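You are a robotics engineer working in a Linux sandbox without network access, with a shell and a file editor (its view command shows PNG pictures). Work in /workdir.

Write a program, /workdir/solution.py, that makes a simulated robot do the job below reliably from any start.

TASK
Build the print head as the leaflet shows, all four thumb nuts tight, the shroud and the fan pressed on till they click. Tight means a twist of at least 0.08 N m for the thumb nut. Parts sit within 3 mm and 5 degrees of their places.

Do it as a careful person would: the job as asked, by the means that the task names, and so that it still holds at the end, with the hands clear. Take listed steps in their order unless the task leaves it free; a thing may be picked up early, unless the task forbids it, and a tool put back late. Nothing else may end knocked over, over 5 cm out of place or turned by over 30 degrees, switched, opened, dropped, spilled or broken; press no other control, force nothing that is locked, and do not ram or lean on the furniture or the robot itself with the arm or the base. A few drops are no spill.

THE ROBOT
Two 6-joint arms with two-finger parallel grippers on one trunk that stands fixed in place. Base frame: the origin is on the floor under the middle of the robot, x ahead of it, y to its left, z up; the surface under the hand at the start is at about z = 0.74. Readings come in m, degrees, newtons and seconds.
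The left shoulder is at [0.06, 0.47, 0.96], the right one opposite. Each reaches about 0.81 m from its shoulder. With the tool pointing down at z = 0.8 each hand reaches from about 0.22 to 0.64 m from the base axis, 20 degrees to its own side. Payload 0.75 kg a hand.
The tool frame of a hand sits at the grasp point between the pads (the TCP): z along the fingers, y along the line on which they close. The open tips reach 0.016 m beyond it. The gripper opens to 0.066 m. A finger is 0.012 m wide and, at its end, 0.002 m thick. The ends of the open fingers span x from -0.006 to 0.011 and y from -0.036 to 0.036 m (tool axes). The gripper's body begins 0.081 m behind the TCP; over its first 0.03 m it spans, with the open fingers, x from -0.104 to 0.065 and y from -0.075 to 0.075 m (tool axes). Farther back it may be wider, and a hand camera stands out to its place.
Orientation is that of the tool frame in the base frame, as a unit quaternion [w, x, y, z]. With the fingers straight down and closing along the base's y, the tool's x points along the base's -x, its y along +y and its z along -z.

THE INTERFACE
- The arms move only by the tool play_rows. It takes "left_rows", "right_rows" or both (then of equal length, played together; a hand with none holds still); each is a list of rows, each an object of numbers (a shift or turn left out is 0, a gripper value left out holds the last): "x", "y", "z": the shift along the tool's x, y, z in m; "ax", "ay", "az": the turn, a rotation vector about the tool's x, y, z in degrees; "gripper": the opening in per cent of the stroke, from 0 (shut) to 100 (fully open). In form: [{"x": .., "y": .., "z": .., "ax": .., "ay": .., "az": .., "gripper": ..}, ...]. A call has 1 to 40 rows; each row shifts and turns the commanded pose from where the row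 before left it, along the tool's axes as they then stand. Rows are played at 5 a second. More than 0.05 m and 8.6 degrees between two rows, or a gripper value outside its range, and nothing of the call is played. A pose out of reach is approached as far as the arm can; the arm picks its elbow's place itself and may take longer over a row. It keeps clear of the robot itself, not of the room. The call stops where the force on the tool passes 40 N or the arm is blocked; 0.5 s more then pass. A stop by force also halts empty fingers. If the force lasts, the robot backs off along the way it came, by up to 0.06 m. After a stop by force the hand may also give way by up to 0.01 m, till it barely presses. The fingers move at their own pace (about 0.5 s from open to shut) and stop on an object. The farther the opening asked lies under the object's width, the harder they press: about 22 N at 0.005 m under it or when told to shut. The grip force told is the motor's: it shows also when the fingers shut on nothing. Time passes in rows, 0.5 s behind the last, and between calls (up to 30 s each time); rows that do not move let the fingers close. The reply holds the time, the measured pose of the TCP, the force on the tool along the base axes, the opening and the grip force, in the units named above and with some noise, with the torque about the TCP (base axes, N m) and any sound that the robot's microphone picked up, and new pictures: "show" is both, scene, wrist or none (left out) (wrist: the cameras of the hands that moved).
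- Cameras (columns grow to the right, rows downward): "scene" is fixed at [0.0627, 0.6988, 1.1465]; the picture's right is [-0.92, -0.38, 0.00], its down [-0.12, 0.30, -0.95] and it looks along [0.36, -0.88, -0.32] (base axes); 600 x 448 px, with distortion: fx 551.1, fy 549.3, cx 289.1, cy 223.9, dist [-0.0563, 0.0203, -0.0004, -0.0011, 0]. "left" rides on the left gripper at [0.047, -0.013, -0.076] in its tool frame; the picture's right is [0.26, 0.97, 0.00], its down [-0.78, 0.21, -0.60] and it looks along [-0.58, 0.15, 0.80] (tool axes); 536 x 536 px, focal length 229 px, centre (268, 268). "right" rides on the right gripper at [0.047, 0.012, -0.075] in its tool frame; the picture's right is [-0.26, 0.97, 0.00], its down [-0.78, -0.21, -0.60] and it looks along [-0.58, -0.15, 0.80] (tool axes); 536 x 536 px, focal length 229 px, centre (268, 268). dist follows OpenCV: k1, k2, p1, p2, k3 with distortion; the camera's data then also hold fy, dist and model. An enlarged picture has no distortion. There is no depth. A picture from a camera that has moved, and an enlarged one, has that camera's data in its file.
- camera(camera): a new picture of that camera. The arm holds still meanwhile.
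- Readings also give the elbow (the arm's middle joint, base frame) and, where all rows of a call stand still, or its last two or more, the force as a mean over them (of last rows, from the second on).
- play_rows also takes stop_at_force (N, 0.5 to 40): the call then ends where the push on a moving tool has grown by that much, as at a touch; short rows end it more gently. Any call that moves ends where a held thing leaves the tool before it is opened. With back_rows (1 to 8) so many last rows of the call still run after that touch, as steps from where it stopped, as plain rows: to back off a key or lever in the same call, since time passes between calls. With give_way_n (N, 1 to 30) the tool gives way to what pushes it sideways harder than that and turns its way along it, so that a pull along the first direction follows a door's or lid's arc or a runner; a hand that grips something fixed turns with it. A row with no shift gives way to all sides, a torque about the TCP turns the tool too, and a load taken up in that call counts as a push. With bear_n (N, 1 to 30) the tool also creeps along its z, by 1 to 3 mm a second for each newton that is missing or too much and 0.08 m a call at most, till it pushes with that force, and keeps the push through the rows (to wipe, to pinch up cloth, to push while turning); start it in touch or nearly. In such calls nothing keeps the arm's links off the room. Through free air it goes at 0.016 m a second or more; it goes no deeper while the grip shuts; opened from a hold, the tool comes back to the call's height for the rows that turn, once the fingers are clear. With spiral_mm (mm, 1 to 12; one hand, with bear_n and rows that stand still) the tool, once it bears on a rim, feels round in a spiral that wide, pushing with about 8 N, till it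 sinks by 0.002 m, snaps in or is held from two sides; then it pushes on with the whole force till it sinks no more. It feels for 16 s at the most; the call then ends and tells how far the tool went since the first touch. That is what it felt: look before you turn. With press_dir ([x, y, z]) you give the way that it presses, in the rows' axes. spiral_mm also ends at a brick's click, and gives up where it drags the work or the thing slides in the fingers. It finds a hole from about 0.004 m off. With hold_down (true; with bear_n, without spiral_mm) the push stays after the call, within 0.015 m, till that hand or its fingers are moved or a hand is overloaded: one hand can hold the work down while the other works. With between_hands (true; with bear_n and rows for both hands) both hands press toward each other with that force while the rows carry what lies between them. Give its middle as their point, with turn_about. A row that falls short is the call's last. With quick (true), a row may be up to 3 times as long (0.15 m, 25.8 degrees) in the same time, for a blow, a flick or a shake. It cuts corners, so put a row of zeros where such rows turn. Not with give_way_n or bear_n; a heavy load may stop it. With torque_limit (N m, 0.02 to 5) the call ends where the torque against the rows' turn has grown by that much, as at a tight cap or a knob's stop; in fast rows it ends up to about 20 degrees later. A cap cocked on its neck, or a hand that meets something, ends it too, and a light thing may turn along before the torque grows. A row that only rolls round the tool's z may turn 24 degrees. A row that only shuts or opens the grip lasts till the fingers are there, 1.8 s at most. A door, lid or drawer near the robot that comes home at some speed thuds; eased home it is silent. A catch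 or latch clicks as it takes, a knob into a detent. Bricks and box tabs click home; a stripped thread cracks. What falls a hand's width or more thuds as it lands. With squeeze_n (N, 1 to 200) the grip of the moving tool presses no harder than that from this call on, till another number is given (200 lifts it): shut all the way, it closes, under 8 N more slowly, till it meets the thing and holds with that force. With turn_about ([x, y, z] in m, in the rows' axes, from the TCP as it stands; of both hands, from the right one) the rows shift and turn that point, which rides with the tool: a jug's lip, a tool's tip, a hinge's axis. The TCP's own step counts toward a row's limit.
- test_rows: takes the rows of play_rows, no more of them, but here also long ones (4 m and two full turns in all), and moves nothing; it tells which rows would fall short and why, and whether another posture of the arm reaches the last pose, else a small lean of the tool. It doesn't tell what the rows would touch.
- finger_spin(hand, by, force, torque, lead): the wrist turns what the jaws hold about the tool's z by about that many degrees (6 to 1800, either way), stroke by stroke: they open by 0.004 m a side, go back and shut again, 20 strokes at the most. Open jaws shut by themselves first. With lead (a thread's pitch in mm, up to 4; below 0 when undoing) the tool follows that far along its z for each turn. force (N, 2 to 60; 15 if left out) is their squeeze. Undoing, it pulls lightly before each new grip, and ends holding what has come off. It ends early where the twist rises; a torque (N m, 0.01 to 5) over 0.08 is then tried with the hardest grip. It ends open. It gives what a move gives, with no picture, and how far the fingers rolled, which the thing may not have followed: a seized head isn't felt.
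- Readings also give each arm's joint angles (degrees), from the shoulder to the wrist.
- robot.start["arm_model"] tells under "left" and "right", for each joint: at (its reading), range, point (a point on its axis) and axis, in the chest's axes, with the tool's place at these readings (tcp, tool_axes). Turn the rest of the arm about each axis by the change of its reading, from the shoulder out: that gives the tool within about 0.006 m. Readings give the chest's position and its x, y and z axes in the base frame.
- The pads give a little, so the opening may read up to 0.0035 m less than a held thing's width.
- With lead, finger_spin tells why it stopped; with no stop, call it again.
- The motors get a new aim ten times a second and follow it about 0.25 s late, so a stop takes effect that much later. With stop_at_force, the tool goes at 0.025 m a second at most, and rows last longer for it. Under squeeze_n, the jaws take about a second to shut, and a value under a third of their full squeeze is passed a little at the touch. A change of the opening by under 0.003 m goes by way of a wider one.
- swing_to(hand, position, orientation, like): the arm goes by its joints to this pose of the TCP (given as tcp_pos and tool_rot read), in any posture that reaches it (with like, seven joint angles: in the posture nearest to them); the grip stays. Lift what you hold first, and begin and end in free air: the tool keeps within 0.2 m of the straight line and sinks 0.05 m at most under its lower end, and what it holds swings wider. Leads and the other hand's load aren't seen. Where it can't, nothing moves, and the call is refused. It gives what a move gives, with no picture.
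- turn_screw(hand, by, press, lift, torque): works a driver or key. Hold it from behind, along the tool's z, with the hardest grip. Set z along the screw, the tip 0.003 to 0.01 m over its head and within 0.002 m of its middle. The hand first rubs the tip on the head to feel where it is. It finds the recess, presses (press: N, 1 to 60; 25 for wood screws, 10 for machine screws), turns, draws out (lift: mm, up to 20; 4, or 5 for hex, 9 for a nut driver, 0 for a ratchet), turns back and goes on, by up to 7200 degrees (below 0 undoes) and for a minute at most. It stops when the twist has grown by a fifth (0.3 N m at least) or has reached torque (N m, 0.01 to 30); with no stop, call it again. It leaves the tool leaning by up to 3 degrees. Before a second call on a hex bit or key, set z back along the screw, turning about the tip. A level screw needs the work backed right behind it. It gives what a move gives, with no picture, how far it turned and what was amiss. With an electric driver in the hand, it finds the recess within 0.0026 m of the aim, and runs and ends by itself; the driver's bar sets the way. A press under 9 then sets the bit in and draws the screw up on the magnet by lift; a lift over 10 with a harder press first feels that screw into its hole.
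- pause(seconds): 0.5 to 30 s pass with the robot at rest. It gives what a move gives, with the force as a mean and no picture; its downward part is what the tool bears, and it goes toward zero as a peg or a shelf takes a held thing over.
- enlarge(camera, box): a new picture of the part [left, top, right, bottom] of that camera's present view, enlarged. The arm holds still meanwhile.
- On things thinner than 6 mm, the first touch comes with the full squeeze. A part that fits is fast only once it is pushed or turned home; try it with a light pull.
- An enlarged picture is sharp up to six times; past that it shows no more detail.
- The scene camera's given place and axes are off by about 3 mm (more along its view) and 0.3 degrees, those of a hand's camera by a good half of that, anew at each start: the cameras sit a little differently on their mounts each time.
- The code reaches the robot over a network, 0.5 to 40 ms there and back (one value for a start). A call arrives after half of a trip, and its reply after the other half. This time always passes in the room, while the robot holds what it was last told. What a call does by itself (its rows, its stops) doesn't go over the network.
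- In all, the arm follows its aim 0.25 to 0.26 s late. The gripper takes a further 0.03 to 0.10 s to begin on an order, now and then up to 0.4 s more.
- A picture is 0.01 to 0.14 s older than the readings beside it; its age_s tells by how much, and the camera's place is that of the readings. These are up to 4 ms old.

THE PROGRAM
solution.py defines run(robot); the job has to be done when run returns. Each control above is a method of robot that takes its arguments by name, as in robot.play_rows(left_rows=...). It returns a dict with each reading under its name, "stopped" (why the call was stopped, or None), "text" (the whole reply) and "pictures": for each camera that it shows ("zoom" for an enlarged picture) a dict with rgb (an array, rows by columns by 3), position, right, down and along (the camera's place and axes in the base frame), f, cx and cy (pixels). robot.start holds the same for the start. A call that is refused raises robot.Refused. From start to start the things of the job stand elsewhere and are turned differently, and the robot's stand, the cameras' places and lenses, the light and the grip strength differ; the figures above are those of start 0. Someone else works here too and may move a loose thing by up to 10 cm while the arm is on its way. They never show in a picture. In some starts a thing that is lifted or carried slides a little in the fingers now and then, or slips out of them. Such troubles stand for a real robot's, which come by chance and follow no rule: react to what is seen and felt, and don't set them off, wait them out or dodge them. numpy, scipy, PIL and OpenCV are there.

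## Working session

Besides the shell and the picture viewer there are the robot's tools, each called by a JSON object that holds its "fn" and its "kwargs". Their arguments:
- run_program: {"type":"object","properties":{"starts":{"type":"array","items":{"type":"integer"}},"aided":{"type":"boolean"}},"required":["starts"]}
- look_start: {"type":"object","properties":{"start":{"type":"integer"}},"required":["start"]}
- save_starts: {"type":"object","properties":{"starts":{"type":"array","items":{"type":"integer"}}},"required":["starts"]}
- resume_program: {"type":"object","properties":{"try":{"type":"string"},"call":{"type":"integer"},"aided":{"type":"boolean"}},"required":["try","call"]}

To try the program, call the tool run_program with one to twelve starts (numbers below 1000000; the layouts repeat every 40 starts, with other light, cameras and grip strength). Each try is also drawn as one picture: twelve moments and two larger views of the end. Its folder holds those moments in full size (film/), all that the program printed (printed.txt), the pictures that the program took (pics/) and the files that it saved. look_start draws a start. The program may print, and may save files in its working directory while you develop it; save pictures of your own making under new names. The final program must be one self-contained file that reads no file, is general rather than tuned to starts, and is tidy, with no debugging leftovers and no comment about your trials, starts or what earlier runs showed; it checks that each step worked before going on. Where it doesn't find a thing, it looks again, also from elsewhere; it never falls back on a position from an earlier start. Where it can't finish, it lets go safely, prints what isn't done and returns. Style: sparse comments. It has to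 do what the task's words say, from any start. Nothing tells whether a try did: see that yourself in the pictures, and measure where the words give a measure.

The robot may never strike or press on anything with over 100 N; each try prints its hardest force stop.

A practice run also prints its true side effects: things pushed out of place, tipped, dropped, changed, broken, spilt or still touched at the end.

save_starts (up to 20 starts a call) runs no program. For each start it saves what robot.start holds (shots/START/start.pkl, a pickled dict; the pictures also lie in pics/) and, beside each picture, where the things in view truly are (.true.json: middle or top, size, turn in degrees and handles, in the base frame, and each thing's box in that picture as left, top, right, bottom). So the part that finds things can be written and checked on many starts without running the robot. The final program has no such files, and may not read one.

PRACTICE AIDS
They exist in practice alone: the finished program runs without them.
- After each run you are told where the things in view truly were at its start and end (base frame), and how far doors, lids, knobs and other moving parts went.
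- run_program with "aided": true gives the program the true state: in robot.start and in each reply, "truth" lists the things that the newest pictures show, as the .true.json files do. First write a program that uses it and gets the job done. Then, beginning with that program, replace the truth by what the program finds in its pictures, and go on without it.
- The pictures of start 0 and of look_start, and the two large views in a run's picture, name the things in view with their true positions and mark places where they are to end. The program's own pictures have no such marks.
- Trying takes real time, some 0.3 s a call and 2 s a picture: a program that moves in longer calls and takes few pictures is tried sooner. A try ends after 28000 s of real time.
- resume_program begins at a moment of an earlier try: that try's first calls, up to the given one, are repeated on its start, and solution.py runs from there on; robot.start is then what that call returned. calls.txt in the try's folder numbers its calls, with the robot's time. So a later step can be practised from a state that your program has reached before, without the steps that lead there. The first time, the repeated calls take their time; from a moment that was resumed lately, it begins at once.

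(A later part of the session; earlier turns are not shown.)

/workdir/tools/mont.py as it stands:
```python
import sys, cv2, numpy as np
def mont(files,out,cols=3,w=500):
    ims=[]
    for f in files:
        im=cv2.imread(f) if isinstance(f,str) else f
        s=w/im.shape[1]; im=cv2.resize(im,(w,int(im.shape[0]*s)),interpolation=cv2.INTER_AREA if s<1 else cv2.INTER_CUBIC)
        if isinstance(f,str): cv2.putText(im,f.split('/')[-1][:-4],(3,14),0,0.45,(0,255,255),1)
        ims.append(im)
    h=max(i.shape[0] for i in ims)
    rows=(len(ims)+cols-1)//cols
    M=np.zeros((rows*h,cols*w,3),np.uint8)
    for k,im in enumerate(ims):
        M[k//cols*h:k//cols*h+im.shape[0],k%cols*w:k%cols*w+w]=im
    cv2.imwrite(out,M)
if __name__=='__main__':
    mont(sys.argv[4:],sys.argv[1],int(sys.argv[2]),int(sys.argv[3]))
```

{"fn": "run_program", "kwargs": {"starts": [80,81,82,84,88,91,92,93,96,97,99,106], "aided": true}}

```text
start 80: the program ran to its end; ended at 1226 s after 1108 calls; force stops 0; side effects: none; picture: runs/040_start80/film.png
truly, at the start (base frame, m): carriage plate middle [0.445, -0.043, 0.76], turned -86.0 degrees; round spacer middle [0.537, -0.117, 0.744], turned 172.0 degrees; carriage wheel middle [0.318, -0.034, 0.745], turned -101.0 degrees; round spacer middle [0.305, 0.084, 0.744], turned -10.0 degrees; carriage wheel middle [0.33, 0.032, 0.745], turned 40.0 degrees; hex spacer middle [0.445, 0.201, 0.744], turned -169.0 degrees; carriage wheel middle [0.573, -0.312, 0.745], turned 93.0 degrees; hex spacer middle [0.364, -0.03, 0.744], turned -70.0 degrees; carriage wheel middle [0.499, -0.299, 0.745], turned 24.0 degrees; hot end mount middle [0.551, 0.09, 0.753], turned -101.0 degrees; hot end middle [0.369, 0.099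, 0.751], turned -56.0 degrees; thumb nut middle [0.571, -0.043, 0.745], turned 142.0 degrees; thumb nut middle [0.605, -0.195, 0.745], turned 30.0 degrees; thumb nut middle [0.362, -0.221, 0.745], turned 172.0 degrees; thumb nut middle [0.414, -0.201, 0.745], turned -3.0 degrees; fan shroud middle [0.499, -0.192, 0.755], turned 91.0 degrees
truly, at the end (base frame, m): carriage plate middle [0.369, 0.132, 0.76], turned -117.0 degrees; carriage wheel middle [0.361, 0.181, 0.76], turned 157.0 degrees; round spacer middle [0.324, 0.11, 0.75], turned -81.0 degrees; carriage wheel middle [0.324, 0.11, 0.76], turned -36.0 degrees; hex spacer middle [0.377, 0.082, 0.75], turned 151.0 degrees; carriage wheel middle [0.414, 0.153, 0.76], turned -175.0 degrees; carriage wheel middle [0.377, 0.082, 0.76], turned 39.0 degrees; hot end mount middle [0.369, 0.131, 0.778], turned 63.0 degrees; hot end middle [0.367, 0.132, 0.784], turned 63.0 degrees; thumb nut middle [0.414, 0.153, 0.779], turned -35.0 degrees; thumb nut middle [0.378, 0.082, 0.779], turned -123.0 degrees; thumb nut middle [0.324, 0.11, 0.779], turned -37.0 degrees; thumb nut middle [0.361, 0.181, 0.779], turned 152.0 degrees; fan shroud middle [0.369, 0.131, 0.789], turned -117.0 degrees; hot end fan middle [0.369, 0.131, 0.804], turned 63.0 degrees; guide post middle [0.455, 0.379, 0.776], turned -90.0 degrees

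start 81: the program ran to its end; ended at 1088 s after 871 calls; force stops 0; side effects: none; picture: runs/040_start81/film.png
truly, at the start (base frame, m): carriage plate middle [0.467, 0.008, 0.76], turned 114.0 degrees; round spacer middle [0.379, 0.167, 0.744], turned 85.0 degrees; carriage wheel middle [0.361, 0.089, 0.745], turned -123.0 degrees; round spacer middle [0.411, 0.108, 0.744], turned -94.0 degrees; carriage wheel middle [0.29, -0.037, 0.745], turned -162.0 degrees; hex spacer middle [0.358, 0.195, 0.744], turned -4.0 degrees; carriage wheel middle [0.271, -0.16, 0.745], turned 64.0 degrees; hex spacer middle [0.334, 0.296, 0.744], turned -85.0 degrees; carriage wheel middle [0.61, -0.078, 0.745], turned 3.0 degrees; hot end mount middle [0.49, 0.181, 0.753], turned -77.0 degrees; hot end middle [0.594, 0.016, 0.751], turned -47.0 degrees; thumb nut middle [0.318, -0.309, 0.745], turned 37.0 degrees; thumb nut middle [0.604, -0.13, 0.745], turned 118.0 degrees; thumb nut middle [0.372, -0.355, 0.745], turned -133.0 degrees; thumb nut middle [0.544, -0.119, 0.745], turned 18.0 degrees; fan shroud middle [0.596, 0.106, 0.755], turned -151.0 degrees
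truly, at the end (base frame, m): carriage plate middle [0.343, -0.216, 0.76], turned 58.0 degrees; carriage wheel middle [0.347, -0.266, 0.76], turned 134.0 degrees; round spacer middle [0.339, -0.166, 0.75], turned -136.0 degrees; carriage wheel middle [0.339, -0.166, 0.76], turned -161.0 degrees; carriage wheel middle [0.297, -0.234, 0.76], turned -112.0 degrees; hex spacer middle [0.39, -0.198, 0.75], turned 177.0 degrees; carriage wheel middle [0.39, -0.198, 0.76], turned -178.0 degrees; hot end mount middle [0.343, -0.216, 0.778], turned 58.0 degrees; hot end middle [0.341, -0.215, 0.784], turned 58.0 degrees; thumb nut middle [0.296, -0.234, 0.779], turned 125.0 degrees; thumb nut middle [0.39, -0.198, 0.779], turned -103.0 degrees; thumb nut middle [0.339, -0.166, 0.779], turned -10.0 degrees; thumb nut middle [0.347, -0.266, 0.779], turned 141.0 degrees; fan shroud middle [0.343, -0.216, 0.789], turned 58.0 degrees; hot end fan middle [0.343, -0.216, 0.804], turned -32.0 degrees; blue lead middle [0.346, -0.42, 0.743]

start 82: the program ran to its end; ended at 1006 s after 984 calls; force stops 0; side effects: none; picture: runs/040_start82/film.png
truly, at the start (base frame, m): carriage plate middle [0.571, 0.016, 0.76], turned 38.0 degrees; round spacer middle [0.268, -0.192, 0.744], turned 148.0 degrees; carriage wheel middle [0.418, -0.323, 0.745], turned 6.0 degrees; round spacer middle [0.499, -0.095, 0.744], turned -57.0 degrees; carriage wheel middle [0.597, -0.155, 0.745], turned -92.0 degrees; hex spacer middle [0.337, 0.117, 0.744], turned 0.0 degrees; carriage wheel middle [0.251, -0.102, 0.745], turned -13.0 degrees; hex spacer middle [0.289, -0.128, 0.744], turned -40.0 degrees; carriage wheel middle [0.615, -0.283, 0.745], turned 138.0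 degrees; hot end mount middle [0.416, 0.011, 0.753], turned -128.0 degrees; hot end middle [0.467, 0.12, 0.751], turned -80.0 degrees; thumb nut middle [0.259, -0.238, 0.745], turned 17.0 degrees; thumb nut middle [0.402, -0.102, 0.745], turned -33.0 degrees; thumb nut middle [0.275, 0.096, 0.745], turned 14.0 degrees; thumb nut middle [0.372, -0.185, 0.745], turned 60.0 degrees; fan shroud middle [0.307, -0.071, 0.755], turned 83.0 degrees
truly, at the end (base frame, m): carriage plate middle [0.361, -0.188, 0.76], turned 12.0 degrees; round spacer middle [0.406, -0.209, 0.75], turned 68.0 degrees; carriage wheel middle [0.406, -0.209, 0.76], turned -46.0 degrees; round spacer middle [0.328, -0.225, 0.75], turned 159.0 degrees; carriage wheel middle [0.316, -0.167, 0.76], turned 5.0 degrees; hex spacer middle [0.316, -0.167, 0.75], turned 62.0 degrees; carriage wheel middle [0.328, -0.225, 0.76], turned 159.0 degrees; hex spacer middle [0.394, -0.151, 0.75], turned -102.0 degrees; carriage wheel middle [0.394, -0.151, 0.76], turned 138.0 degrees; hot end mount middle [0.361, -0.188, 0.778], turned -168.0 degrees; hot end middle [0.361, -0.191, 0.784], turned -168.0 degrees; thumb nut middle [0.328, -0.226, 0.779], turned 152.0 degrees; thumb nut middle [0.394, -0.151, 0.779], turned 80.0 degrees; thumb nut middle [0.316, -0.167, 0.779], turned 151.0 degrees; thumb nut middle [0.406, -0.209, 0.779], turned 173.0 degrees; fan shroud middle [0.361, -0.188, 0.789], turned -168.0 degrees

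start 84: the program ran to its end; ended at 1128 s after 1017 calls; force stops 0; side effects: none; picture: runs/040_start84/film.png
truly, at the start (base frame, m): carriage plate middle [0.565, -0.232, 0.76], turned 157.0 degrees; round spacer middle [0.414, -0.168, 0.744], turned 70.0 degrees; carriage wheel middle [0.488, 0.099, 0.745], turned 40.0 degrees; round spacer middle [0.413, 0.063, 0.744], turned 15.0 degrees; carriage wheel middle [0.462, -0.068, 0.745], turned -19.0 degrees; hex spacer middle [0.271, 0.023, 0.744], turned -44.0 degrees; carriage wheel middle [0.324, 0.038, 0.745], turned 116.0 degrees; hex spacer middle [0.373, 0.07, 0.744], turned 101.0 degrees; carriage wheel middle [0.395, -0.108, 0.745], turned 92.0 degrees; hot end mount middle [0.535, 0.237, 0.753], turned -41.0 degrees; hot end middle [0.287, 0.216, 0.751], turned -3.0 degrees; thumb nut middle [0.557, -0.122, 0.745], turned 40.0 degrees; thumb nut middle [0.527, -0.073, 0.745], turned 74.0 degrees; thumb nut middle [0.263, -0.018, 0.745], turned 25.0 degrees; thumb nut middle [0.582, 0.012, 0.745], turned -51.0 degrees; fan shroud middle [0.395, -0.399, 0.755], turned -29.0 degrees
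truly, at the end (base frame, m): carriage plate middle [0.414, 0.182, 0.76], turned 156.0 degrees; round spacer middle [0.365, 0.171, 0.75], turned 45.0 degrees; carriage wheel middle [0.365, 0.171, 0.76], turned -90.0 degrees; carriage wheel middle [0.389, 0.225, 0.76], turned -104.0 degrees; hex spacer middle [0.462, 0.193, 0.75], turned 52.0 degrees; carriage wheel middle [0.439, 0.138, 0.76], turned 122.0 degrees; hex spacer middle [0.389, 0.226, 0.75], turned 6.0 degrees; carriage wheel middle [0.463, 0.193, 0.76], turned 172.0 degrees; hot end mount middle [0.413, 0.182, 0.778], turned 156.0 degrees; hot end middle [0.413, 0.18, 0.784], turned 157.0 degrees; thumb nut middle [0.365, 0.17, 0.779], turned -112.0 degrees; thumb nut middle [0.462, 0.193, 0.779], turned -73.0 degrees; thumb nut middle [0.438, 0.138, 0.779], turned -166.0 degrees; thumb nut middle [0.389, 0.225, 0.779], turned 120.0 degrees; fan shroud middle [0.413, 0.182, 0.789], turned -24.0 degrees; hot end fan middle [0.413, 0.182, 0.804], turned 156.0 degrees

start 88: the program ran to its end; ended at 1039 s after 883 calls; force stops 0; side effects: none; picture: runs/040_start88/film.png
truly, at the start (base frame, m): carriage plate middle [0.578, 0.092, 0.76], turned 163.0 degrees; round spacer middle [0.326, -0.092, 0.744], turned -173.0 degrees; carriage wheel middle [0.39, -0.195, 0.745], turned 30.0 degrees; round spacer middle [0.362, -0.075, 0.744], turned -105.0 degrees; carriage wheel middle [0.453, 0.122, 0.745], turned 10.0 degrees; hex spacer middle [0.593, -0.01, 0.744], turned 60.0 degrees; carriage wheel middle [0.62, -0.214, 0.745], turned 162.0 degrees; hex spacer middle [0.652, 0.206, 0.744], turned 163.0 degrees; carriage wheel middle [0.365, 0.119, 0.745], turned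 -15.0 degrees; hot end mount middle [0.502, 0.246, 0.753], turned -119.0 degrees; hot end middle [0.374, 0.225, 0.751], turned 85.0 degrees; thumb nut middle [0.629, -0.307, 0.745], turned -11.0 degrees; thumb nut middle [0.454, -0.206, 0.745], turned 160.0 degrees; thumb nut middle [0.524, -0.286, 0.745], turned -30.0 degrees; thumb nut middle [0.496, -0.18, 0.745], turned -74.0 degrees; fan shroud middle [0.46, -0.061, 0.755], turned 2.0 degrees
truly, at the end (base frame, m): carriage plate middle [0.354, -0.019, 0.76], turned 116.0 degrees; carriage wheel middle [0.344, -0.069, 0.76], turned -81.0 degrees; carriage wheel middle [0.398, -0.042, 0.76], turned 16.0 degrees; carriage wheel middle [0.363, 0.03, 0.76], turned 155.0 degrees; carriage wheel middle [0.309, 0.003, 0.76], turned 174.0 degrees; hot end mount middle [0.354, -0.02, 0.778], turned 116.0 degrees; hot end middle [0.352, -0.021, 0.784], turned 116.0 degrees; thumb nut middle [0.363, 0.03, 0.779], turned 45.0 degrees; thumb nut middle [0.344, -0.069, 0.779], turned -58.0 degrees; thumb nut middle [0.309, 0.003, 0.779], turned 143.0 degrees; thumb nut middle [0.398, -0.042, 0.779], turned 98.0 degrees; fan shroud middle [0.354, -0.02, 0.789], turned -64.0 degrees; hot end fan middle [0.354, -0.02, 0.804], turned -64.0 degrees; blue lead middle [0.396, -0.42, 0.743]; black lead middle [0.396, -0.55, 0.743]; guide post middle [0.505, 0.479, 0.776], turned -90.0 degrees

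start 91: the program ran to its end; ended at 1102 s after 984 calls; force stops 0; side effects: none; picture: runs/040_start91/film.png
truly, at the start (base frame, m): carriage plate middle [0.591, 0.01, 0.76], turned 20.0 degrees; round spacer middle [0.365, -0.013, 0.744], turned 22.0 degrees; carriage wheel middle [0.401, -0.241, 0.745], turned 155.0 degrees; round spacer middle [0.63, 0.113, 0.744], turned 91.0 degrees; carriage wheel middle [0.444, -0.092, 0.745], turned -156.0 degrees; hex spacer middle [0.31, -0.008, 0.744], turned 25.0 degrees; carriage wheel middle [0.311, -0.227, 0.745], turned -45.0 degrees; hex spacer middle [0.333, -0.058, 0.744], turned 101.0 degrees; carriage wheel middle [0.593, -0.265, 0.745], turned -170.0 degrees; hot end mount middle [0.552, 0.245, 0.753], turned 23.0 degrees; hot end middle [0.413, 0.222, 0.751], turned -135.0 degrees; thumb nut middle [0.648, -0.092, 0.745], turned 174.0 degrees; thumb nut middle [0.449, -0.375, 0.745], turned -58.0 degrees; thumb nut middle [0.396, 0.129, 0.745], turned -151.0 degrees; thumb nut middle [0.493, -0.233, 0.745], turned -5.0 degrees; fan shroud middle [0.456, 0.021, 0.755], turned -8.0 degrees
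truly, at the end (base frame, m): carriage plate middle [0.335, -0.102, 0.76], turned -24.0 degrees; carriage wheel middle [0.383, -0.091, 0.76], turned 129.0 degrees; round spacer middle [0.383, -0.091, 0.75], turned 6.0 degrees; carriage wheel middle [0.286, -0.114, 0.76], turned 44.0 degrees; carriage wheel middle [0.31, -0.059, 0.76], turned -69.0 degrees; hex spacer middle [0.359, -0.146, 0.75], turned 9.0 degrees; carriage wheel middle [0.359, -0.146, 0.76], turned 120.0 degrees; hot end mount middle [0.335, -0.103, 0.778], turned -24.0 degrees; hot end middle [0.336, -0.101, 0.784], turned -24.0 degrees; thumb nut middle [0.359, -0.146, 0.779], turned 3.0 degrees; thumb nut middle [0.31, -0.059, 0.779], turned 82.0 degrees; thumb nut middle [0.286, -0.114, 0.779], turned 4.0 degrees; thumb nut middle [0.383, -0.091, 0.779], turned 124.0 degrees; fan shroud middle [0.335, -0.103, 0.789], turned -24.0 degrees; hot end fan middle [0.335, -0.103, 0.804], turned -24.0 degrees; blue lead middle [0.396, -0.47, 0.743]

start 92: the program ran to its end; ended at 1106 s after 979 calls; force stops 0; side effects: none; picture: runs/040_start92/film.png
truly, at the start (base frame, m): carriage plate middle [0.518, -0.06, 0.76], turned 14.0 degrees; round spacer middle [0.381, 0.252, 0.744], turned 173.0 degrees; carriage wheel middle [0.376, 0.123, 0.745], turned 83.0 degrees; round spacer middle [0.45, 0.09, 0.744], turned 50.0 degrees; carriage wheel middle [0.589, -0.148, 0.745], turned 156.0 degrees; hex spacer middle [0.44, 0.237, 0.744], turned 122.0 degrees; carriage wheel middle [0.357, -0.086, 0.745], turned -73.0 degrees; hex spacer middle [0.392, -0.038, 0.744], turned 155.0 degrees; carriage wheel middle [0.291, 0.198, 0.745], turned 12.0 degrees; hot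 end mount middle [0.582, 0.243, 0.753], turned -45.0 degrees; hot end middle [0.451, 0.153, 0.751], turned 19.0 degrees; thumb nut middle [0.391, 0.182, 0.745], turned -151.0 degrees; thumb nut middle [0.382, -0.163, 0.745], turned -164.0 degrees; thumb nut middle [0.33, 0.098, 0.745], turned -140.0 degrees; thumb nut middle [0.509, -0.15, 0.745], turned -14.0 degrees; fan shroud middle [0.561, 0.118, 0.755], turned -147.0 degrees
truly, at the end (base frame, m): carriage plate middle [0.36, 0.007, 0.76], turned -16.0 degrees; round spacer middle [0.33, 0.047, 0.75], turned 23.0 degrees; carriage wheel middle [0.407, 0.025, 0.76], turned 109.0 degrees; round spacer middle [0.407, 0.025, 0.75], turned 92.0 degrees; carriage wheel middle [0.39, -0.033, 0.76], turned 148.0 degrees; hex spacer middle [0.313, -0.011, 0.75], turned 44.0 degrees; carriage wheel middle [0.313, -0.011, 0.76], turned 44.0 degrees; carriage wheel middle [0.33, 0.047, 0.76], turned -116.0 degrees; hot end mount middle [0.36, 0.007, 0.778], turned -16.0 degrees; hot end middle [0.361, 0.009, 0.784], turned -16.0 degrees; thumb nut middle [0.33, 0.047, 0.779], turned -39.0 degrees; thumb nut middle [0.313, -0.011, 0.779], turned 11.0 degrees; thumb nut middle [0.407, 0.025, 0.779], turned 9.0 degrees; thumb nut middle [0.39, -0.033, 0.779], turned 167.0 degrees; fan shroud middle [0.36, 0.007, 0.789], turned 164.0 degrees; hot end fan middle [0.36, 0.007, 0.804], turned 74.0 degrees

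start 93: the program ran to its end; ended at 1001 s after 847 calls; force stops 0; side effects: none; picture: runs/040_start93/film.png
truly, at the start (base frame, m): carriage plate middle [0.451, -0.004, 0.76], turned 125.0 degrees; round spacer middle [0.579, 0.067, 0.744], turned 174.0 degrees; carriage wheel middle [0.295, -0.232, 0.745], turned -159.0 degrees; round spacer middle [0.244, 0.17, 0.744], turned -47.0 degrees; carriage wheel middle [0.533, -0.168, 0.745], turned -79.0 degrees; hex spacer middle [0.358, 0.324, 0.744], turned -130.0 degrees; carriage wheel middle [0.296, 0.105, 0.745], turned 54.0 degrees; hex spacer middle [0.337, 0.097, 0.744], turned -77.0 degrees; carriage wheel middle [0.489, -0.203, 0.745], turned 87.0 degrees; hot end mount middle [0.526, 0.311, 0.753], turned 125.0 degrees; hot end middle [0.461, 0.161, 0.751], turned 25.0 degrees; thumb nut middle [0.589, 0.124, 0.745], turned 178.0 degrees; thumb nut middle [0.325, -0.115, 0.745], turned 175.0 degrees; thumb nut middle [0.268, -0.093, 0.745], turned 125.0 degrees; thumb nut middle [0.263, -0.155, 0.745], turned 101.0 degrees; fan shroud middle [0.428, -0.252, 0.755], turned 129.0 degrees
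truly, at the end (base frame, m): carriage plate middle [0.355, -0.001, 0.76], turned 78.0 degrees; carriage wheel middle [0.318, -0.035, 0.76], turned 80.0 degrees; carriage wheel middle [0.393, 0.032, 0.76], turned -74.0 degrees; carriage wheel middle [0.334, 0.044, 0.76], turned -30.0 degrees; carriage wheel middle [0.377, -0.046, 0.76], turned 47.0 degrees; hot end mount middle [0.356, -0.001, 0.778], turned 78.0 degrees; hot end middle [0.354, -0.001, 0.784], turned 78.0 degrees; thumb nut middle [0.393, 0.032, 0.779], turned -39.0 degrees; thumb nut middle [0.377, -0.047, 0.779], turned -36.0 degrees; thumb nut middle [0.334, 0.044, 0.779], turned -79.0 degrees; thumb nut middle [0.318, -0.035, 0.779], turned -124.0 degrees; fan shroud middle [0.356, -0.001, 0.789], turned 78.0 degrees; hot end fan middle [0.356, -0.001, 0.804], turned -102.0 degrees; blue lead middle [0.346, -0.37, 0.743]; black lead middle [0.346, -0.5, 0.743]; blue plug middle [0.462, -0.395, 0.746], turned -90.0 degrees

start 96: the program ran to its end; ended at 402 s after 360 calls; force stops 0; side effects: none; picture: runs/040_start96/film.png
truly, at the start (base frame, m): carriage plate middle [0.526, 0.099, 0.76], turned -93.0 degrees; round spacer middle [0.42, 0.096, 0.744], turned -34.0 degrees; carriage wheel middle [0.366, -0.115, 0.745], turned 113.0 degrees; round spacer middle [0.583, 0.293, 0.744], turned 70.0 degrees; carriage wheel middle [0.656, -0.232, 0.745], turned -162.0 degrees; hex spacer middle [0.451, 0.022, 0.744], turned 62.0 degrees; carriage wheel middle [0.392, 0.024, 0.745], turned -178.0 degrees; hex spacer middle [0.296, 0.402, 0.744], turned -25.0 degrees; carriage wheel middle [0.323, 0.154, 0.745], turned 43.0 degrees; hot end mount middle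 [0.431, 0.313, 0.753], turned -27.0 degrees; hot end middle [0.529, -0.071, 0.751], turned -109.0 degrees; thumb nut middle [0.56, -0.02, 0.745], turned -101.0 degrees; thumb nut middle [0.642, -0.153, 0.745], turned 78.0 degrees; thumb nut middle [0.425, -0.025, 0.745], turned -119.0 degrees; thumb nut middle [0.403, 0.133, 0.745], turned -82.0 degrees; fan shroud middle [0.508, -0.291, 0.755], turned -13.0 degrees
truly, at the end (base frame, m): carriage plate middle [0.354, 0.389, 0.764], turned -64.0 degrees; round spacer middle [0.364, 0.438, 0.752], turned 56.0 degrees; carriage wheel middle [0.366, -0.115, 0.745], turned 113.0 degrees; round spacer middle [0.399, 0.367, 0.759], turned 65.0 degrees; carriage wheel middle [0.656, -0.232, 0.745], turned -162.0 degrees; hex spacer middle [0.451, 0.022, 0.744], turned 62.0 degrees; carriage wheel middle [0.319, 0.223, 0.745], turned -177.0 degrees; hex spacer middle [0.307, 0.284, 0.744], turned -3.0 degrees; carriage wheel middle [0.323, 0.154, 0.745], turned 43.0 degrees; hot end mount middle [0.432, 0.312, 0.753], turned -27.0 degrees; hot end middle [0.529, -0.071, 0.751], turned -109.0 degrees; thumb nut middle [0.56, -0.02, 0.745], turned -101.0 degrees; thumb nut middle [0.642, -0.153, 0.745], turned 78.0 degrees; thumb nut middle [0.425, -0.025, 0.745], turned -119.0 degrees; thumb nut middle [0.403, 0.133, 0.745], turned -82.0 degrees; fan shroud middle [0.508, -0.291, 0.755], turned -13.0 degrees

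start 97: the program ran to its end; ended at 1046 s after 871 calls; force stops 0; side effects: none; picture: runs/040_start97/film.png
truly, at the start (base frame, m): carriage plate middle [0.528, -0.085, 0.76], turned -179.0 degrees; round spacer middle [0.323, 0.044, 0.744], turned -4.0 degrees; carriage wheel middle [0.397, 0.107, 0.745], turned 14.0 degrees; round spacer middle [0.249, 0.02, 0.744], turned 111.0 degrees; carriage wheel middle [0.601, -0.341, 0.745], turned -105.0 degrees; hex spacer middle [0.39, 0.063, 0.744], turned 29.0 degrees; carriage wheel middle [0.321, -0.097, 0.745], turned -139.0 degrees; hex spacer middle [0.57, 0.015, 0.744], turned 53.0 degrees; carriage wheel middle [0.269, -0.187, 0.745], turned 14.0 degrees; hot end mount middle [0.507, 0.143, 0.753], turned -115.0 degrees; hot end middle [0.32, 0.174, 0.751], turned -65.0 degrees; thumb nut middle [0.247, 0.07, 0.745], turned -72.0 degrees; thumb nut middle [0.401, -0.034, 0.745], turned -26.0 degrees; thumb nut middle [0.322, -0.271, 0.745], turned -117.0 degrees; thumb nut middle [0.373, -0.242, 0.745], turned 39.0 degrees; fan shroud middle [0.404, -0.396, 0.755], turned 128.0 degrees
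truly, at the end (base frame, m): carriage plate middle [0.333, -0.012, 0.76], turned 124.0 degrees; round spacer middle [0.286, 0.005, 0.75], turned -101.0 degrees; carriage wheel middle [0.38, -0.029, 0.76], turned 19.0 degrees; carriage wheel middle [0.336, 0.038, 0.76], turned -74.0 degrees; hex spacer middle [0.38, -0.029, 0.75], turned 79.0 degrees; carriage wheel middle [0.286, 0.005, 0.76], turned -101.0 degrees; hex spacer middle [0.336, 0.038, 0.75], turned 76.0 degrees; carriage wheel middle [0.33, -0.062, 0.76], turned -114.0 degrees; hot end mount middle [0.333, -0.012, 0.778], turned 124.0 degrees; hot end middle [0.332, -0.013, 0.784], turned 124.0 degrees; thumb nut middle [0.335, 0.038, 0.779], turned 46.0 degrees; thumb nut middle [0.38, -0.029, 0.779], turned 115.0 degrees; thumb nut middle [0.33, -0.062, 0.779], turned 5.0 degrees; thumb nut middle [0.286, 0.005, 0.779], turned -163.0 degrees; fan shroud middle [0.333, -0.012, 0.789], turned 124.0 degrees; hot end fan middle [0.333, -0.012, 0.804], turned 124.0 degrees

start 99: the program ran to its end; ended at 1076 s after 946 calls; force stops 0; side effects: none; picture: runs/040_start99/film.png
truly, at the start (base frame, m): carriage plate middle [0.466, 0.113, 0.76], turned -166.0 degrees; round spacer middle [0.651, -0.174, 0.744], turned 15.0 degrees; carriage wheel middle [0.438, -0.251, 0.745], turned 116.0 degrees; round spacer middle [0.341, 0.289, 0.744], turned -139.0 degrees; carriage wheel middle [0.482, -0.029, 0.745], turned -90.0 degrees; hex spacer middle [0.589, 0.005, 0.744], turned -170.0 degrees; carriage wheel middle [0.421, -0.023, 0.745], turned -126.0 degrees; hex spacer middle [0.346, 0.105, 0.744], turned -82.0 degrees; carriage wheel middle [0.668, -0.248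, 0.745], turned -134.0 degrees; hot end mount middle [0.524, 0.245, 0.753], turned -105.0 degrees; hot end middle [0.328, -0.119, 0.751], turned 164.0 degrees; thumb nut middle [0.374, 0.003, 0.745], turned 140.0 degrees; thumb nut middle [0.421, -0.335, 0.745], turned -26.0 degrees; thumb nut middle [0.331, 0.025, 0.745], turned -23.0 degrees; thumb nut middle [0.647, 0.052, 0.745], turned 110.0 degrees; fan shroud middle [0.402, -0.139, 0.755], turned -119.0 degrees
truly, at the end (base frame, m): carriage plate middle [0.365, 0.263, 0.76], turned 14.0 degrees; round spacer middle [0.396, 0.302, 0.75], turned -146.0 degrees; carriage wheel middle [0.334, 0.224, 0.76], turned 70.0 degrees; round spacer middle [0.319, 0.282, 0.75], turned 50.0 degrees; carriage wheel middle [0.396, 0.302, 0.76], turned 91.0 degrees; hex spacer middle [0.411, 0.244, 0.75], turned 149.0 degrees; carriage wheel middle [0.319, 0.282, 0.76], turned 95.0 degrees; hex spacer middle [0.334, 0.224, 0.75], turned 148.0 degrees; carriage wheel middle [0.411, 0.244, 0.76], turned -121.0 degrees; hot end mount middle [0.365, 0.263, 0.778], turned 14.0 degrees; hot end middle [0.365, 0.265, 0.784], turned 14.0 degrees; thumb nut middle [0.396, 0.302, 0.779], turned -152.0 degrees; thumb nut middle [0.333, 0.224, 0.779], turned 119.0 degrees; thumb nut middle [0.319, 0.283, 0.779], turned 4.0 degrees; thumb nut middle [0.411, 0.244, 0.779], turned -161.0 degrees; fan shroud middle [0.365, 0.263, 0.789], turned -165.0 degrees

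start 106: the program ran to its end; ended at 1225 s after 1000 calls; force stops 0; side effects: none; picture: runs/040_start106/film.png
truly, at the start (base frame, m): carriage plate middle [0.413, 0.086, 0.76], turned -57.0 degrees; round spacer middle [0.409, -0.027, 0.744], turned 173.0 degrees; carriage wheel middle [0.526, -0.028, 0.745], turned 16.0 degrees; round spacer middle [0.449, 0.204, 0.744], turned -107.0 degrees; carriage wheel middle [0.456, -0.042, 0.745], turned 69.0 degrees; hex spacer middle [0.335, 0.259, 0.744], turned 140.0 degrees; carriage wheel middle [0.283, -0.11, 0.745], turned 72.0 degrees; hex spacer middle [0.256, 0.28, 0.744], turned 139.0 degrees; carriage wheel middle [0.608, -0.28, 0.745], turned -57.0 degrees; hot end mount middle [0.534, 0.275, 0.753], turned -93.0 degrees; hot end middle [0.281, 0.011, 0.751], turned -61.0 degrees; thumb nut middle [0.411, -0.081, 0.745], turned -88.0 degrees; thumb nut middle [0.483, -0.319, 0.745], turned -172.0 degrees; thumb nut middle [0.403, 0.261, 0.745], turned 169.0 degrees; thumb nut middle [0.337, -0.056, 0.745], turned -110.0 degrees; fan shroud middle [0.487, -0.157, 0.755], turned 106.0 degrees
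truly, at the end (base frame, m): carriage plate middle [0.363, -0.183, 0.76], turned -107.0 degrees; round spacer middle [0.403, -0.153, 0.75], turned 148.0 degrees; carriage wheel middle [0.323, -0.213, 0.76], turned -50.0 degrees; carriage wheel middle [0.38, -0.23, 0.76], turned -51.0 degrees; hex spacer middle [0.323, -0.213, 0.75], turned -35.0 degrees; carriage wheel middle [0.403, -0.153, 0.76], turned 58.0 degrees; hex spacer middle [0.346, -0.136, 0.75], turned 138.0 degrees; carriage wheel middle [0.346, -0.136, 0.76], turned 3.0 degrees; hot end mount middle [0.364, -0.183, 0.778], turned -107.0 degrees; hot end middle [0.365, -0.183, 0.784], turned -107.0 degrees; thumb nut middle [0.346, -0.136, 0.779], turned 60.0 degrees; thumb nut middle [0.38, -0.23, 0.779], turned -35.0 degrees; thumb nut middle [0.323, -0.212, 0.779], turned -86.0 degrees; thumb nut middle [0.403, -0.153, 0.779], turned -6.0 degrees; fan shroud middle [0.364, -0.183, 0.789], turned 73.0 degrees; hot end fan middle [0.364, -0.183, 0.804], turned -107.0 degrees
```

```bash
cd /workdir; for s in 80 81 82 84 88 91 92 93 96 97 99 106; do echo "--- $s"; grep -E 'Trying|Stopped|built|All parts|While|STOP.*force|== shoved|forget|pull' runs/040_start$s/log.txt | cut -c1-130 | head -14; done
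```

```text
--- 80
Trying again: the round is not where it was.
    pull 0.6985923947810857 True
The print head is built.
--- 81
Trying again: the hex is not where it was.
    pull 0.6185156880942411 False
The print head is built.
--- 82
The print head is built.
--- 84
Trying again: the wheel is not where it was.
The print head is built.
--- 88
  forget plate [570.67  96.2 ]
    pull 0.31786067290788833 True
The print head is built.
--- 91
Trying again: the hex is not where it was.
The print head is built.
--- 92
    pull 0.7199700794060295 False
The print head is built.
--- 93
The print head is built.
--- 96
Trying again: the plate is not where it was.
Stopped: the plate was not found again. Not fitted: hex, hex, wheel, wheel, wheel, wheel, mount, nut, nut, nut, nut, hotend, shrou
--- 97
The print head is built.
--- 99
  forget round [349.92 298.94]
The print head is built.
--- 106
The print head is built.
```

```bash
cd /workdir; for s in 80 82; do echo "--- $s"; grep -n -E 'found (plate|mount)|TRUE (plate|mount)|== pick (plate|mount)' runs/040_start$s/log.txt | cut -c1-150 | head -30; done; grep -n -E 'found|==|Trying|TRUE|forget' runs/040_start96/log.txt | cut -c1-150
```

```text
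--- 80
5:  found mount [546.46  77.7 ] -104 0.91 1.00
74:  found plate [440.24 -42.47] 93 0.72 0.86
363:== pick plate [445.15 -43.55] left tilt 10 0 width 0.005 clock 110
369:    TRUE plate [0.445, -0.043, 0.76] yaw -87.0 tilt 0 [0.74, 0.78] mine [445.2 -43.1 740. ]
376:    TRUE plate [0.38, 0.139, 0.76] yaw -64.0 tilt 0 [0.74, 0.78] mine [380.1 139.1 740. ]
378:== pick plate [380.11 139.12] left tilt 0 0 width 0.005 clock 132
384:    TRUE plate [0.38, 0.14, 0.76] yaw -64.0 tilt 0 [0.74, 0.78] mine [380.3 139.1 740. ]
391:    TRUE plate [0.38, 0.138, 0.76] yaw -63.0 tilt 0 [0.74, 0.78] mine [380.1 137.3 740. ]
421:    TRUE plate [0.38, 0.137, 0.76] yaw -62.0 tilt 0 [0.74, 0.78] mine [380.1 137.  740. ]
484:    TRUE plate [0.381, 0.137, 0.76] yaw -62.0 tilt 0 [0.74, 0.78] mine [380.6 135.8 740. ]
512:    TRUE plate [0.381, 0.136, 0.76] yaw -63.0 tilt 0 [0.74, 0.78] mine [381.3 136.2 740. ]
540:    TRUE plate [0.381, 0.135, 0.76] yaw -63.0 tilt 0 [0.74, 0.78] mine [381.5 135.1 740. ]
565:    TRUE plate [0.381, 0.136, 0.76] yaw -62.0 tilt 0 [0.74, 0.78] mine [381.9 135.1 740. ]
592:    TRUE plate [0.381, 0.136, 0.76] yaw -62.0 tilt 0 [0.74, 0.78] mine [381.8 135.4 740. ]
639:    TRUE plate [0.382, 0.135, 0.76] yaw -62.0 tilt 0 [0.74, 0.78] mine [381.9 134.9 740. ]
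714:    TRUE plate [0.382, 0.134, 0.76] yaw -63.0 tilt 0 [0.74, 0.78] mine [383.  133.4 740. ]
715:== pick mount [551.88  88.85] left tilt 20 0 width 0.0298 clock 439
721:    TRUE mount [0.551, 0.089, 0.753] yaw -101.0 tilt 0 [0.74, 0.766] mine [551.7  89.1 740. ]
739:    TRUE mount [0.382, 0.134, 0.778] yaw 117.0 tilt 0 [0.765, 0.791] mine [382.8 133.7 765.3]
740:    TRUE plate [0.382, 0.134, 0.76] yaw -63.0 tilt 0 [0.74, 0.78] mine [382.8 133.7 740. ]
1117:    TRUE plate [0.369, 0.132, 0.76] yaw -117.0 tilt 0 [0.74, 0.78] mine [369.1 130.9 740. ]
1162:    TRUE plate [0.369, 0.132, 0.76] yaw -117.0 tilt 0 [0.74, 0.78] mine [369.4 130.7 740. ]
1226:    TRUE plate [0.369, 0.132, 0.76] yaw -117.0 tilt 0 [0.74, 0.78] mine [369.5 130.5 740. ]
--- 82
5:  found plate [553.16  14.56] -143 0.71 0.41
105:  found mount [413.73  16.76] -127 0.90 1.00
431:== pick plate [569.9   22.19] right tilt 20 0 width 0.005 clock 82
440:    TRUE plate [0.571, 0.015, 0.76] yaw 38.0 tilt 0 [0.74, 0.78] mine [570.4  22.5 740. ]
447:    TRUE plate [0.368, -0.201, 0.76] yaw 61.0 tilt 0 [0.74, 0.78] mine [ 371.1 -198.5  740. ]
477:    TRUE plate [0.369, -0.2, 0.76] yaw 61.0 tilt 0 [0.74, 0.78] mine [ 371.8 -197.6  740. ]
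503:    TRUE plate [0.369, -0.199, 0.76] yaw 62.0 tilt 0 [0.74, 0.78] mine [ 372.4 -196.8  740. ]
533:    TRUE plate [0.369, -0.2, 0.76] yaw 62.0 tilt 0 [0.74, 0.78] mine [ 372.3 -197.7  740. ]
568:    TRUE plate [0.371, -0.2, 0.76] yaw 63.0 tilt 0 [0.74, 0.78] mine [ 373.8 -197.2  740. ]
595:    TRUE plate [0.372, -0.199, 0.76] yaw 62.0 tilt 0 [0.74, 0.78] mine [ 375.6 -196.3  740. ]
624:    TRUE plate [0.373, -0.197, 0.76] yaw 63.0 tilt 0 [0.74, 0.78] mine [ 376.2 -195.   740. ]
654:    TRUE plate [0.373, -0.197, 0.76] yaw 63.0 tilt 0 [0.74, 0.78] mine [ 376.4 -194.2  740. ]
691:    TRUE plate [0.374, -0.196, 0.76] yaw 62.0 tilt 0 [0.74, 0.78] mine [ 377.6 -193.3  740. ]
692:== pick mount [415.19  15.33] right tilt 0 0 width 0.02 clock 325
698:    TRUE mount [0.416, 0.011, 0.753] yaw -127.0 tilt 0 [0.74, 0.766] mine [415.3  15.2 740. ]
705:    TRUE mount [0.572, -0.289, 0.753] yaw 172.0 tilt 0 [0.74, 0.765] mine [ 577.1 -283.2  740. ]
706:== pick mount [ 577.07 -283.23] right tilt 0 0 width 0.0298 clock 343
712:    TRUE mount [0.573, -0.289, 0.753] yaw 172.0 tilt 0 [0.74, 0.766] mine [ 577.1 -283.3  740. ]
729:    TRUE mount [0.375, -0.195, 0.778] yaw -117.0 tilt 0 [0.765, 0.791] mine [ 378.1 -192.9  765.3]
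730:    TRUE plate [0.375, -0.195, 0.76] yaw 63.0 tilt 0 [0.74, 0.78] mine [ 378.1 -192.9  740. ]
1057:    TRUE plate [0.36, -0.19, 0.76] yaw 11.0 tilt 0 [0.74, 0.78] mine [ 363.2 -187.4  740. ]
1096:    TRUE plate [0.361, -0.188, 0.76] yaw 12.0 tilt 0 [0.74, 0.78] mine [ 363.5 -186.4  740. ]
1147:    TRUE plate [0.361, -0.188, 0.76] yaw 12.0 tilt 0 [0.74, 0.78] mine [ 363.5 -185.9  740. ]
5:  found plate [514.38 101.54] -92 0.66 1.00
12:  found fan [621.43  54.58] 12 0.91 1.00
23:  found wheel [317.07 154.96] 0 0.83 1.00
26:  found nut [398.33 136.71] -0 0.94 1.00
29:  found nut [559.27 -10.34] 0 0.93 1.00
56:  found round [416.77 100.12] 0 0.64 1.00
59:  found hex [280.69 405.98] 38 0.83 1.00
64:  found round [568.24 302.24] 0 0.68 1.00
84:  found mount [426.67 314.11] -27 0.90 1.00
93:  found wheel [389.46  23.24] -0 0.83 1.00
102:  found hex [448.97  23.14] 63 0.80 1.00
119:  found nut [428.2  -24.35] 0 0.93 1.00
122:  found wheel [ 370.97 -115.98] -0 0.86 1.00
140:  found hotend [528.32 -67.69] -109 0.77 1.00
143:  found shroud [ 510.64 -287.89] 167 0.82 1.00
146:  found wheel [ 657.96 -227.72] 0 0.85 0.94
150:  found nut [ 645.52 -145.7 ] 0 0.96 1.00
154:== site [0.34 0.  ] ['wheel']
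155:== pick wheel [390.35  27.41] left tilt 0 0 width 0.024 clock 51
164:    TRUE wheel [0.392, 0.024, 0.745] yaw -178.0 tilt 0 [0.74, 0.75] mine [390.5  28.  740. ]
171:    TRUE wheel [0.319, 0.223, 0.745] yaw -177.0 tilt 0 [0.74, 0.75] mine [315.3 226.5 740. ]
172:== site [0.34 0.  ] []
173:== pick plate [523.83 105.53] left tilt 0 0 width 0.005 clock 78
183:    TRUE plate [0.526, 0.099, 0.76] yaw -93.0 tilt 0 [0.74, 0.78] mine [524.3 105.8 740. ]
190:    TRUE plate [0.338, -0.002, 0.76] yaw -95.0 tilt 0 [0.74, 0.78] mine [338.7   2.4 740. ]
191:== site [0.34 0.03] []
192:== pick plate [338.72   2.43] left tilt 0 0 width 0.005 clock 103
202:    TRUE plate [0.339, -0.003, 0.76] yaw -96.0 tilt 0 [0.74, 0.781] mine [338.7   2.7 740. ]
209:    TRUE plate [0.339, 0.015, 0.76] yaw -99.0 tilt 0 [0.74, 0.78] mine [340.1  21.3 740. ]
210:== pick round [420.2  103.51] left tilt 0 0 width 0.012 clock 124
221:    TRUE round [0.42, 0.096, 0.745] yaw -34.0 tilt 0 [0.74, 0.749] mine [420.  103.8 740. ]
238:    TRUE round [0.375, 0.051, 0.75] yaw 19.0 tilt 0 [0.746, 0.755] mine [376.   56.8 746. ]
239:    TRUE plate [0.339, 0.015, 0.76] yaw -99.0 tilt 0 [0.74, 0.78] mine [341.1  21.  740. ]
240:== pick round [578.16 305.04] left tilt 10 0 width 0.012 clock 152
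248:    TRUE round [0.583, 0.292, 0.744] yaw 70.0 tilt 0 [0.74, 0.749] mine [578.5 304.8 740. ]
269:    TRUE round [0.362, -0.028, 0.75] yaw 32.0 tilt 0 [0.746, 0.755] mine [364.2 -21.6 746. ]
270:    TRUE plate [0.339, 0.016, 0.76] yaw -99.0 tilt 0 [0.74, 0.78] mine [339.7  22.  740. ]
271:== pick hex [288.05 408.7 ] left tilt -10 0 width 0.012 clock 179
278:    TRUE hex [0.296, 0.403, 0.745] yaw -24.0 tilt 0 [0.74, 0.749] mine [288.2 407.7 740. ]
296:Trying again: the plate is not where it was.
448:Stopped: the plate was not found again. Not fitted: hex, hex, wheel, wheel, wheel, wheel, mount, nut, nut, nut, nut, hotend, shroud, fan.
454:    TRUE hex [0.307, 0.284, 0.744] yaw -3.0 tilt 0 [0.74, 0.749] mine [302.3 289.4 740. ]
```

```bash
cd /workdir; sed -n 250,310p runs/040_start96/log.txt | cut -c1-200; sed -n 66,76p runs/040_start80/log.txt | cut -c1-200; sed -n 1,6p runs/040_start82/log.txt | cut -c1-200; cat tools/ov.py
```

```text
   pic 99 (call 179, 166 s) plate 0.72/295 s1 [-0.5, 1.1, 0.1]; wheel 0.78/40 s1 [1.8, 0.1, 0.3]; hex 0.79/82 s1 [1.2, -0.0, -0.6] +0/0
    grip 0.86/90 s0 [ 4.67  0.11 17.48] moved [ 0.22  0.11 -0.23  0.08  0.09 -0.06] w 0.0109
   pic 100 (call 180, 166 s) plate 0.76/50 s0 [-0.0, 0.0, -0.0] +0/0
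    settle [-2.5  -5.38 -5.33 -1.22  0.45 -0.36]
    settle [-0.02 -1.51  2.37 -0.61  0.07  0.06]
    settle [-0.92 -0.57  1.08 -0.16  0.16  0.18]
   pic 101 (call 183, 169 s) plate 0.69/290 s0 [-0.1, -0.0, 0.1]; nut 0.81/17 s0 [0.1, 0.0, -0.0]; hex 0.78/93 s1 [1.1, 0.1, -0.6] +0/0
    settle [-0.94 -0.66  0.71 -0.14  0.18  0.17]
    settle [-0.83 -0.58  0.72 -0.07  0.22  0.09]
    settle [ 0.66 -0.15  1.1  -0.08  0.16  0.11]
    settle [ 0.25 -0.21  0.8  -0.03  0.17 -0.12]
    off [-0.91  1.65 25.8   0.57  0.35  0.05] press -0.0 [-5.76  8.75  2.22]
   pic 102 (call 189, 176 s) plate 0.65/212 s2 [-0.7, 0.9, -0.4]; hex 0.74/25 s2 [0.9, -0.2, 0.0] +0/0
    grip 0.65/90 s0 [ 4.88  0.07 17.07] moved [ 0.21 -0.04 -0.41 -0.03  0.71  0.02] w 0.0109
   pic 103 (call 190, 176 s) plate 0.70/31 s0 [0.0, 0.0, -0.0] +0/0
    off [-0.29  0.23  0.9   0.65  0.5   0.13] press 2.8 [-1.95  3.23  5.59]
   pic 104 (call 193, 179 s) plate 0.66/388 s2 [0.0, 0.4, 0.6]; shroud 0.68/63 s0 [0.0, -0.3, 0.4]; wheel 0.72/87 s0 [3.4, -2.3, -1.1]; nut 0.83/20 s0 [0.0, 0.0, -0.0]; hex 0.79/93 s0 [0.8, 0.0, -0.8]
    rests 0.69/87 c1.00 above 0.9 [-0.22  0.08  0.92  0.12  0.25  0.03]
   pic 105 (call 194, 179 s) plate 0.62/145 s1 [0.1, 0.0, -0.1] +0/0
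    TRUE round [0.362, -0.028, 0.75] yaw 32.0 tilt 0 [0.746, 0.755] mine [364.2 -21.6 746. ]
    TRUE plate [0.339, 0.016, 0.76] yaw -99.0 tilt 0 [0.74, 0.78] mine [339.7  22.  740. ]
== pick hex [288.05 408.7 ] left tilt -10 0 width 0.012 clock 179
   pic 106 (call 196, 183 s) mount 0.83/289 s2 [1.3, -0.6, 0.4]; hex 0.69/93 s1 [0.6, -1.1, -1.6] +0/0
    settle [  2.6    0.75 -28.9    1.13   0.07   0.5 ]
    settle [-0.64  2.78 -2.55  0.57  0.08 -0.1 ]
    settle [-0.22  1.4  -2.41  0.52 -0.18 -0.15]
   pic 107 (call 199, 186 s) mount 0.81/265 s0 [0.2, -0.0, 0.0]; hex 0.72/93 s1 [0.3, -0.2, -1.3] +0/0
    settle [ 0.7   0.41  1.22  0.19 -0.38  0.02]
    TRUE hex [0.296, 0.403, 0.745] yaw -24.0 tilt 0 [0.74, 0.749] mine [288.2 407.7 740. ]
    closed 0.0112 [ 0.37 -1.16  1.34 -0.04 -0.16  0.01]
   pic 108 (call 204, 196 s) plate 0.68/400 s1 [0.5, 0.5, 0.0]; wheel 0.80/102 s1 [-0.5, 0.1, 0.2]; nut 0.81/33 s1 [-0.2, -0.2, 0.1] +0/0
    grip 0.77/72 s1 [ 1.69  0.27 16.84] moved [-0.18  0.27  0.12 -0.12  1.45  0.15] w 0.0112
   pic 109 (call 205, 196 s) plate 0.83/28 s0 [-0.1, 0.1, 0.0] +0/0
    settle [ 2.26 -2.06 -3.62 -1.35  1.42  0.06]
    settle [ 0.74 -0.03  0.47 -0.11  0.35  0.16]
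   pic 110 (call 207, 198 s) plate 0.69/400 s1 [0.1, 0.0, -0.2]; wheel 0.78/102 s1 [-0.3, -0.0, 0.1]; nut 0.73/26 s0 [-0.2, -0.1, -0.0] +0/0
    settle [ 0.74  0.01 -0.11 -0.12  0.38  0.17]
    settle [-0.63  0.34  0.09  0.08  0.24 -0.19]
    settle [-0.29  0.3   0.18  0.05  0.13 -0.18]
    off [ 0.95  1.29 26.52  0.29  0.16 -0.44] press 0.3 [ 0.29 -1.8   3.3 ]
   pic 111 (call 212, 204 s) plate 0.66/342 s1 [0.6, 0.5, 0.0]; wheel 0.75/66 s0 [-0.3, 0.0, 0.2] +0/0
    grip 0.62/66 s2 [-1.58  0.42 17.72] moved [ -3.27   0.15   0.88   0.05 -17.62   0.28] w 0.0112
   pic 112 (call 213, 204 s) plate 0.66/50 s1 [-0.0, 0.0, 0.1] +0/0
    off [-3.57 -0.76 -2.07 -1.74 17.52  0.26] press 2.2 [0.34 1.4  5.07]
   pic 113 (call 215, 205 s) !plate 0.07/358 s3 [1.9, 0.7, 0.1]; wheel 0.85/102 s0 [0.2, 0.3, -0.4]; wheel 0.81/95 s0 [0.2, -0.6, -0.6]; nut 0.93/61 s0 [-0.0, -0.1, 0.4]; nut 0.89/69 s0 [0.2, -0.1, -0
   pic 114 (call 216, 205 s) !plate 0.10/369 s8 [8.3, 3.8, 0.0]; wheel 0.83/96 s0 [0.1, -0.4, -0.4]; nut 0.88/69 s0 [0.1, -0.1, -0.2]; hex 0.75/28 s0 [0.1, -0.1, 0.0] +0/0
Trying again: the plate is not where it was.
   pic 115 (call 219, 213 s) shroud 0.66/60 s0 [0.4, -0.2, 0.5]; wheel 0.87/102 s1 [0.5, 0.5, -1.6]; wheel 0.88/21 s1 [2.2, -1.1, -1.5]; nut 0.87/70 s0 [0.8, 0.2, -1.6]; !nut 0.00/25 s0 [0.0, -0.0, -0
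   spot pic  [222.  74.] ['plate']
   pic 116 (call 220, 213 s) plate 0.21/331 c0.64 s0 +0/0
  gather ['plate']
   pic 117 (call 222, 215 s) mount 0.87/70 s0 [-0.7, 0.1, -0.3]; shroud 0.61/39 s0 [-0.2, -0.4, -0.5]; wheel 0.88/102 s1 [0.6, 0.6, -2.7]; wheel 0.89/52 s2 [-0.2, 0.8, -0.3]; wheel 0.76/46 s0 [2.4, -1
   spot pic  [224.  66.] ['plate']
   pic 118 (call 223, 215 s) plate 0.16/356 c0.55 s3 +0/0
  gather ['plate']
   pic 119 (call 225, 218 s) mount 0.88/203 s1 [0.7, -0.4, 0.4]; shroud 0.66/61 s0 [0.2, -0.3, 0.8]; wheel 0.90/102 s1 [1.0, -0.1, -2.9]; wheel 0.88/102 s1 [0.5, 1.0, -2.1]; wheel 0.76/71 s0 [2.4, -2.
   spot pic  [192. 110.] ['plate']
   pic 120 (call 226, 218 s) plate 0.14/400 c0.50 s1 +0/0
  gather ['plate']
   pic 121 (call 228, 220 s) mount 0.87/224 s0 [-0.1, 0.1, -0.1]; nut 0.95/64 s0 [-0.2, 0.1, -1.5]; !nut 0.00/27 s0 [-0.0, 0.0, 0.0]; nut 0.78/41 s1 [0.4, -0.3, 0.1]; !hex 0.00/52 s0 [-0.0, 0.0, 0.0] 
   spot pic  [458. 304.] ['plate']
   pic 29 (call 33, 4 s) round 0.19/108 c0.00 s0 +0/0
   spot pic  [573. 279.] ['round']
   pic 30 (call 34, 4 s) round 0.17/108 c0.00 s0 +0/0
   spot pic  [625. 277.] ['round']
   pic 31 (call 35, 4 s) round 0.20/108 c0.00 s0 +0/0
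   pic 32 (call 37, 10 s) mount 0.81/61 s4 [-2.8, 7.4, -1.5]; hotend 0.58/220 s3 [-1.5, 0.7, 0.0]; hex 0.56/93 s1 [0.8, 0.2, -4.2] +0/0
   spot pic  [444. -18.] ['plate']
   pic 33 (call 38, 10 s) plate 0.72/200 c0.86 s2 +0/0
  found plate [440.24 -42.47] 93 0.72 0.86
   spot pic  [473. 407.] ['wheel']
   pic 34 (call 39, 10 s) wheel 0.28/102 c0.00 s0 +0/0
fingers left [np.float64(0.92), np.float64(0.91)] [[-4.6, -0.4, 2.9], [-4.6, -0.4, 2.9]]
   pic 1 (call 5, 4 s)  +0/0
   spot pic  [544.  26.] ['plate']
   pic 2 (call 6, 4 s) plate 0.71/221 c0.41 s12 +0/0
  found plate [553.16  14.56] -143 0.71 0.41
   spot pic  [721.  71.] ['mount']
"""ov.py run cols width n n n ... : overlays"""
import sys; sys.path.insert(0,'/workdir/tools')
import cv2,pickle,numpy as np,glob
from mont import mont
def ov(d,n,w,g=.7,plain=False):
    im=cv2.imread(f'{d}/r{n:03d}.jpg'); m=pickle.load(open(f'{d}/r{n:03d}.pkl','rb'))
    s=w/im.shape[1]; im=cv2.resize((255*(im/255.)**g).astype(np.uint8),None,fx=s,fy=s,interpolation=cv2.INTER_CUBIC)
    for uv,good in ([] if plain else m['fits']):
        for u,v in (uv+.5)*s-.5: cv2.circle(im,(int(u*16),int(v*16)),12,[(0,0,255),(0,255,0),(255,0,255)][int(good)],-1,cv2.LINE_AA,4)
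    cv2.putText(im,str(n),(3,16),0,.6,(0,255,255),2)
    return im
if __name__=='__main__':
    d=glob.glob(f'/workdir/runs/{sys.argv[1]}*')[0]; w=int(sys.argv[3])
    mont([ov(d,int(n.rstrip('p')),w,plain=n.endswith('p')) for n in sys.argv[4:]],'/workdir/view/ov.png',int(sys.argv[2]),w)
```

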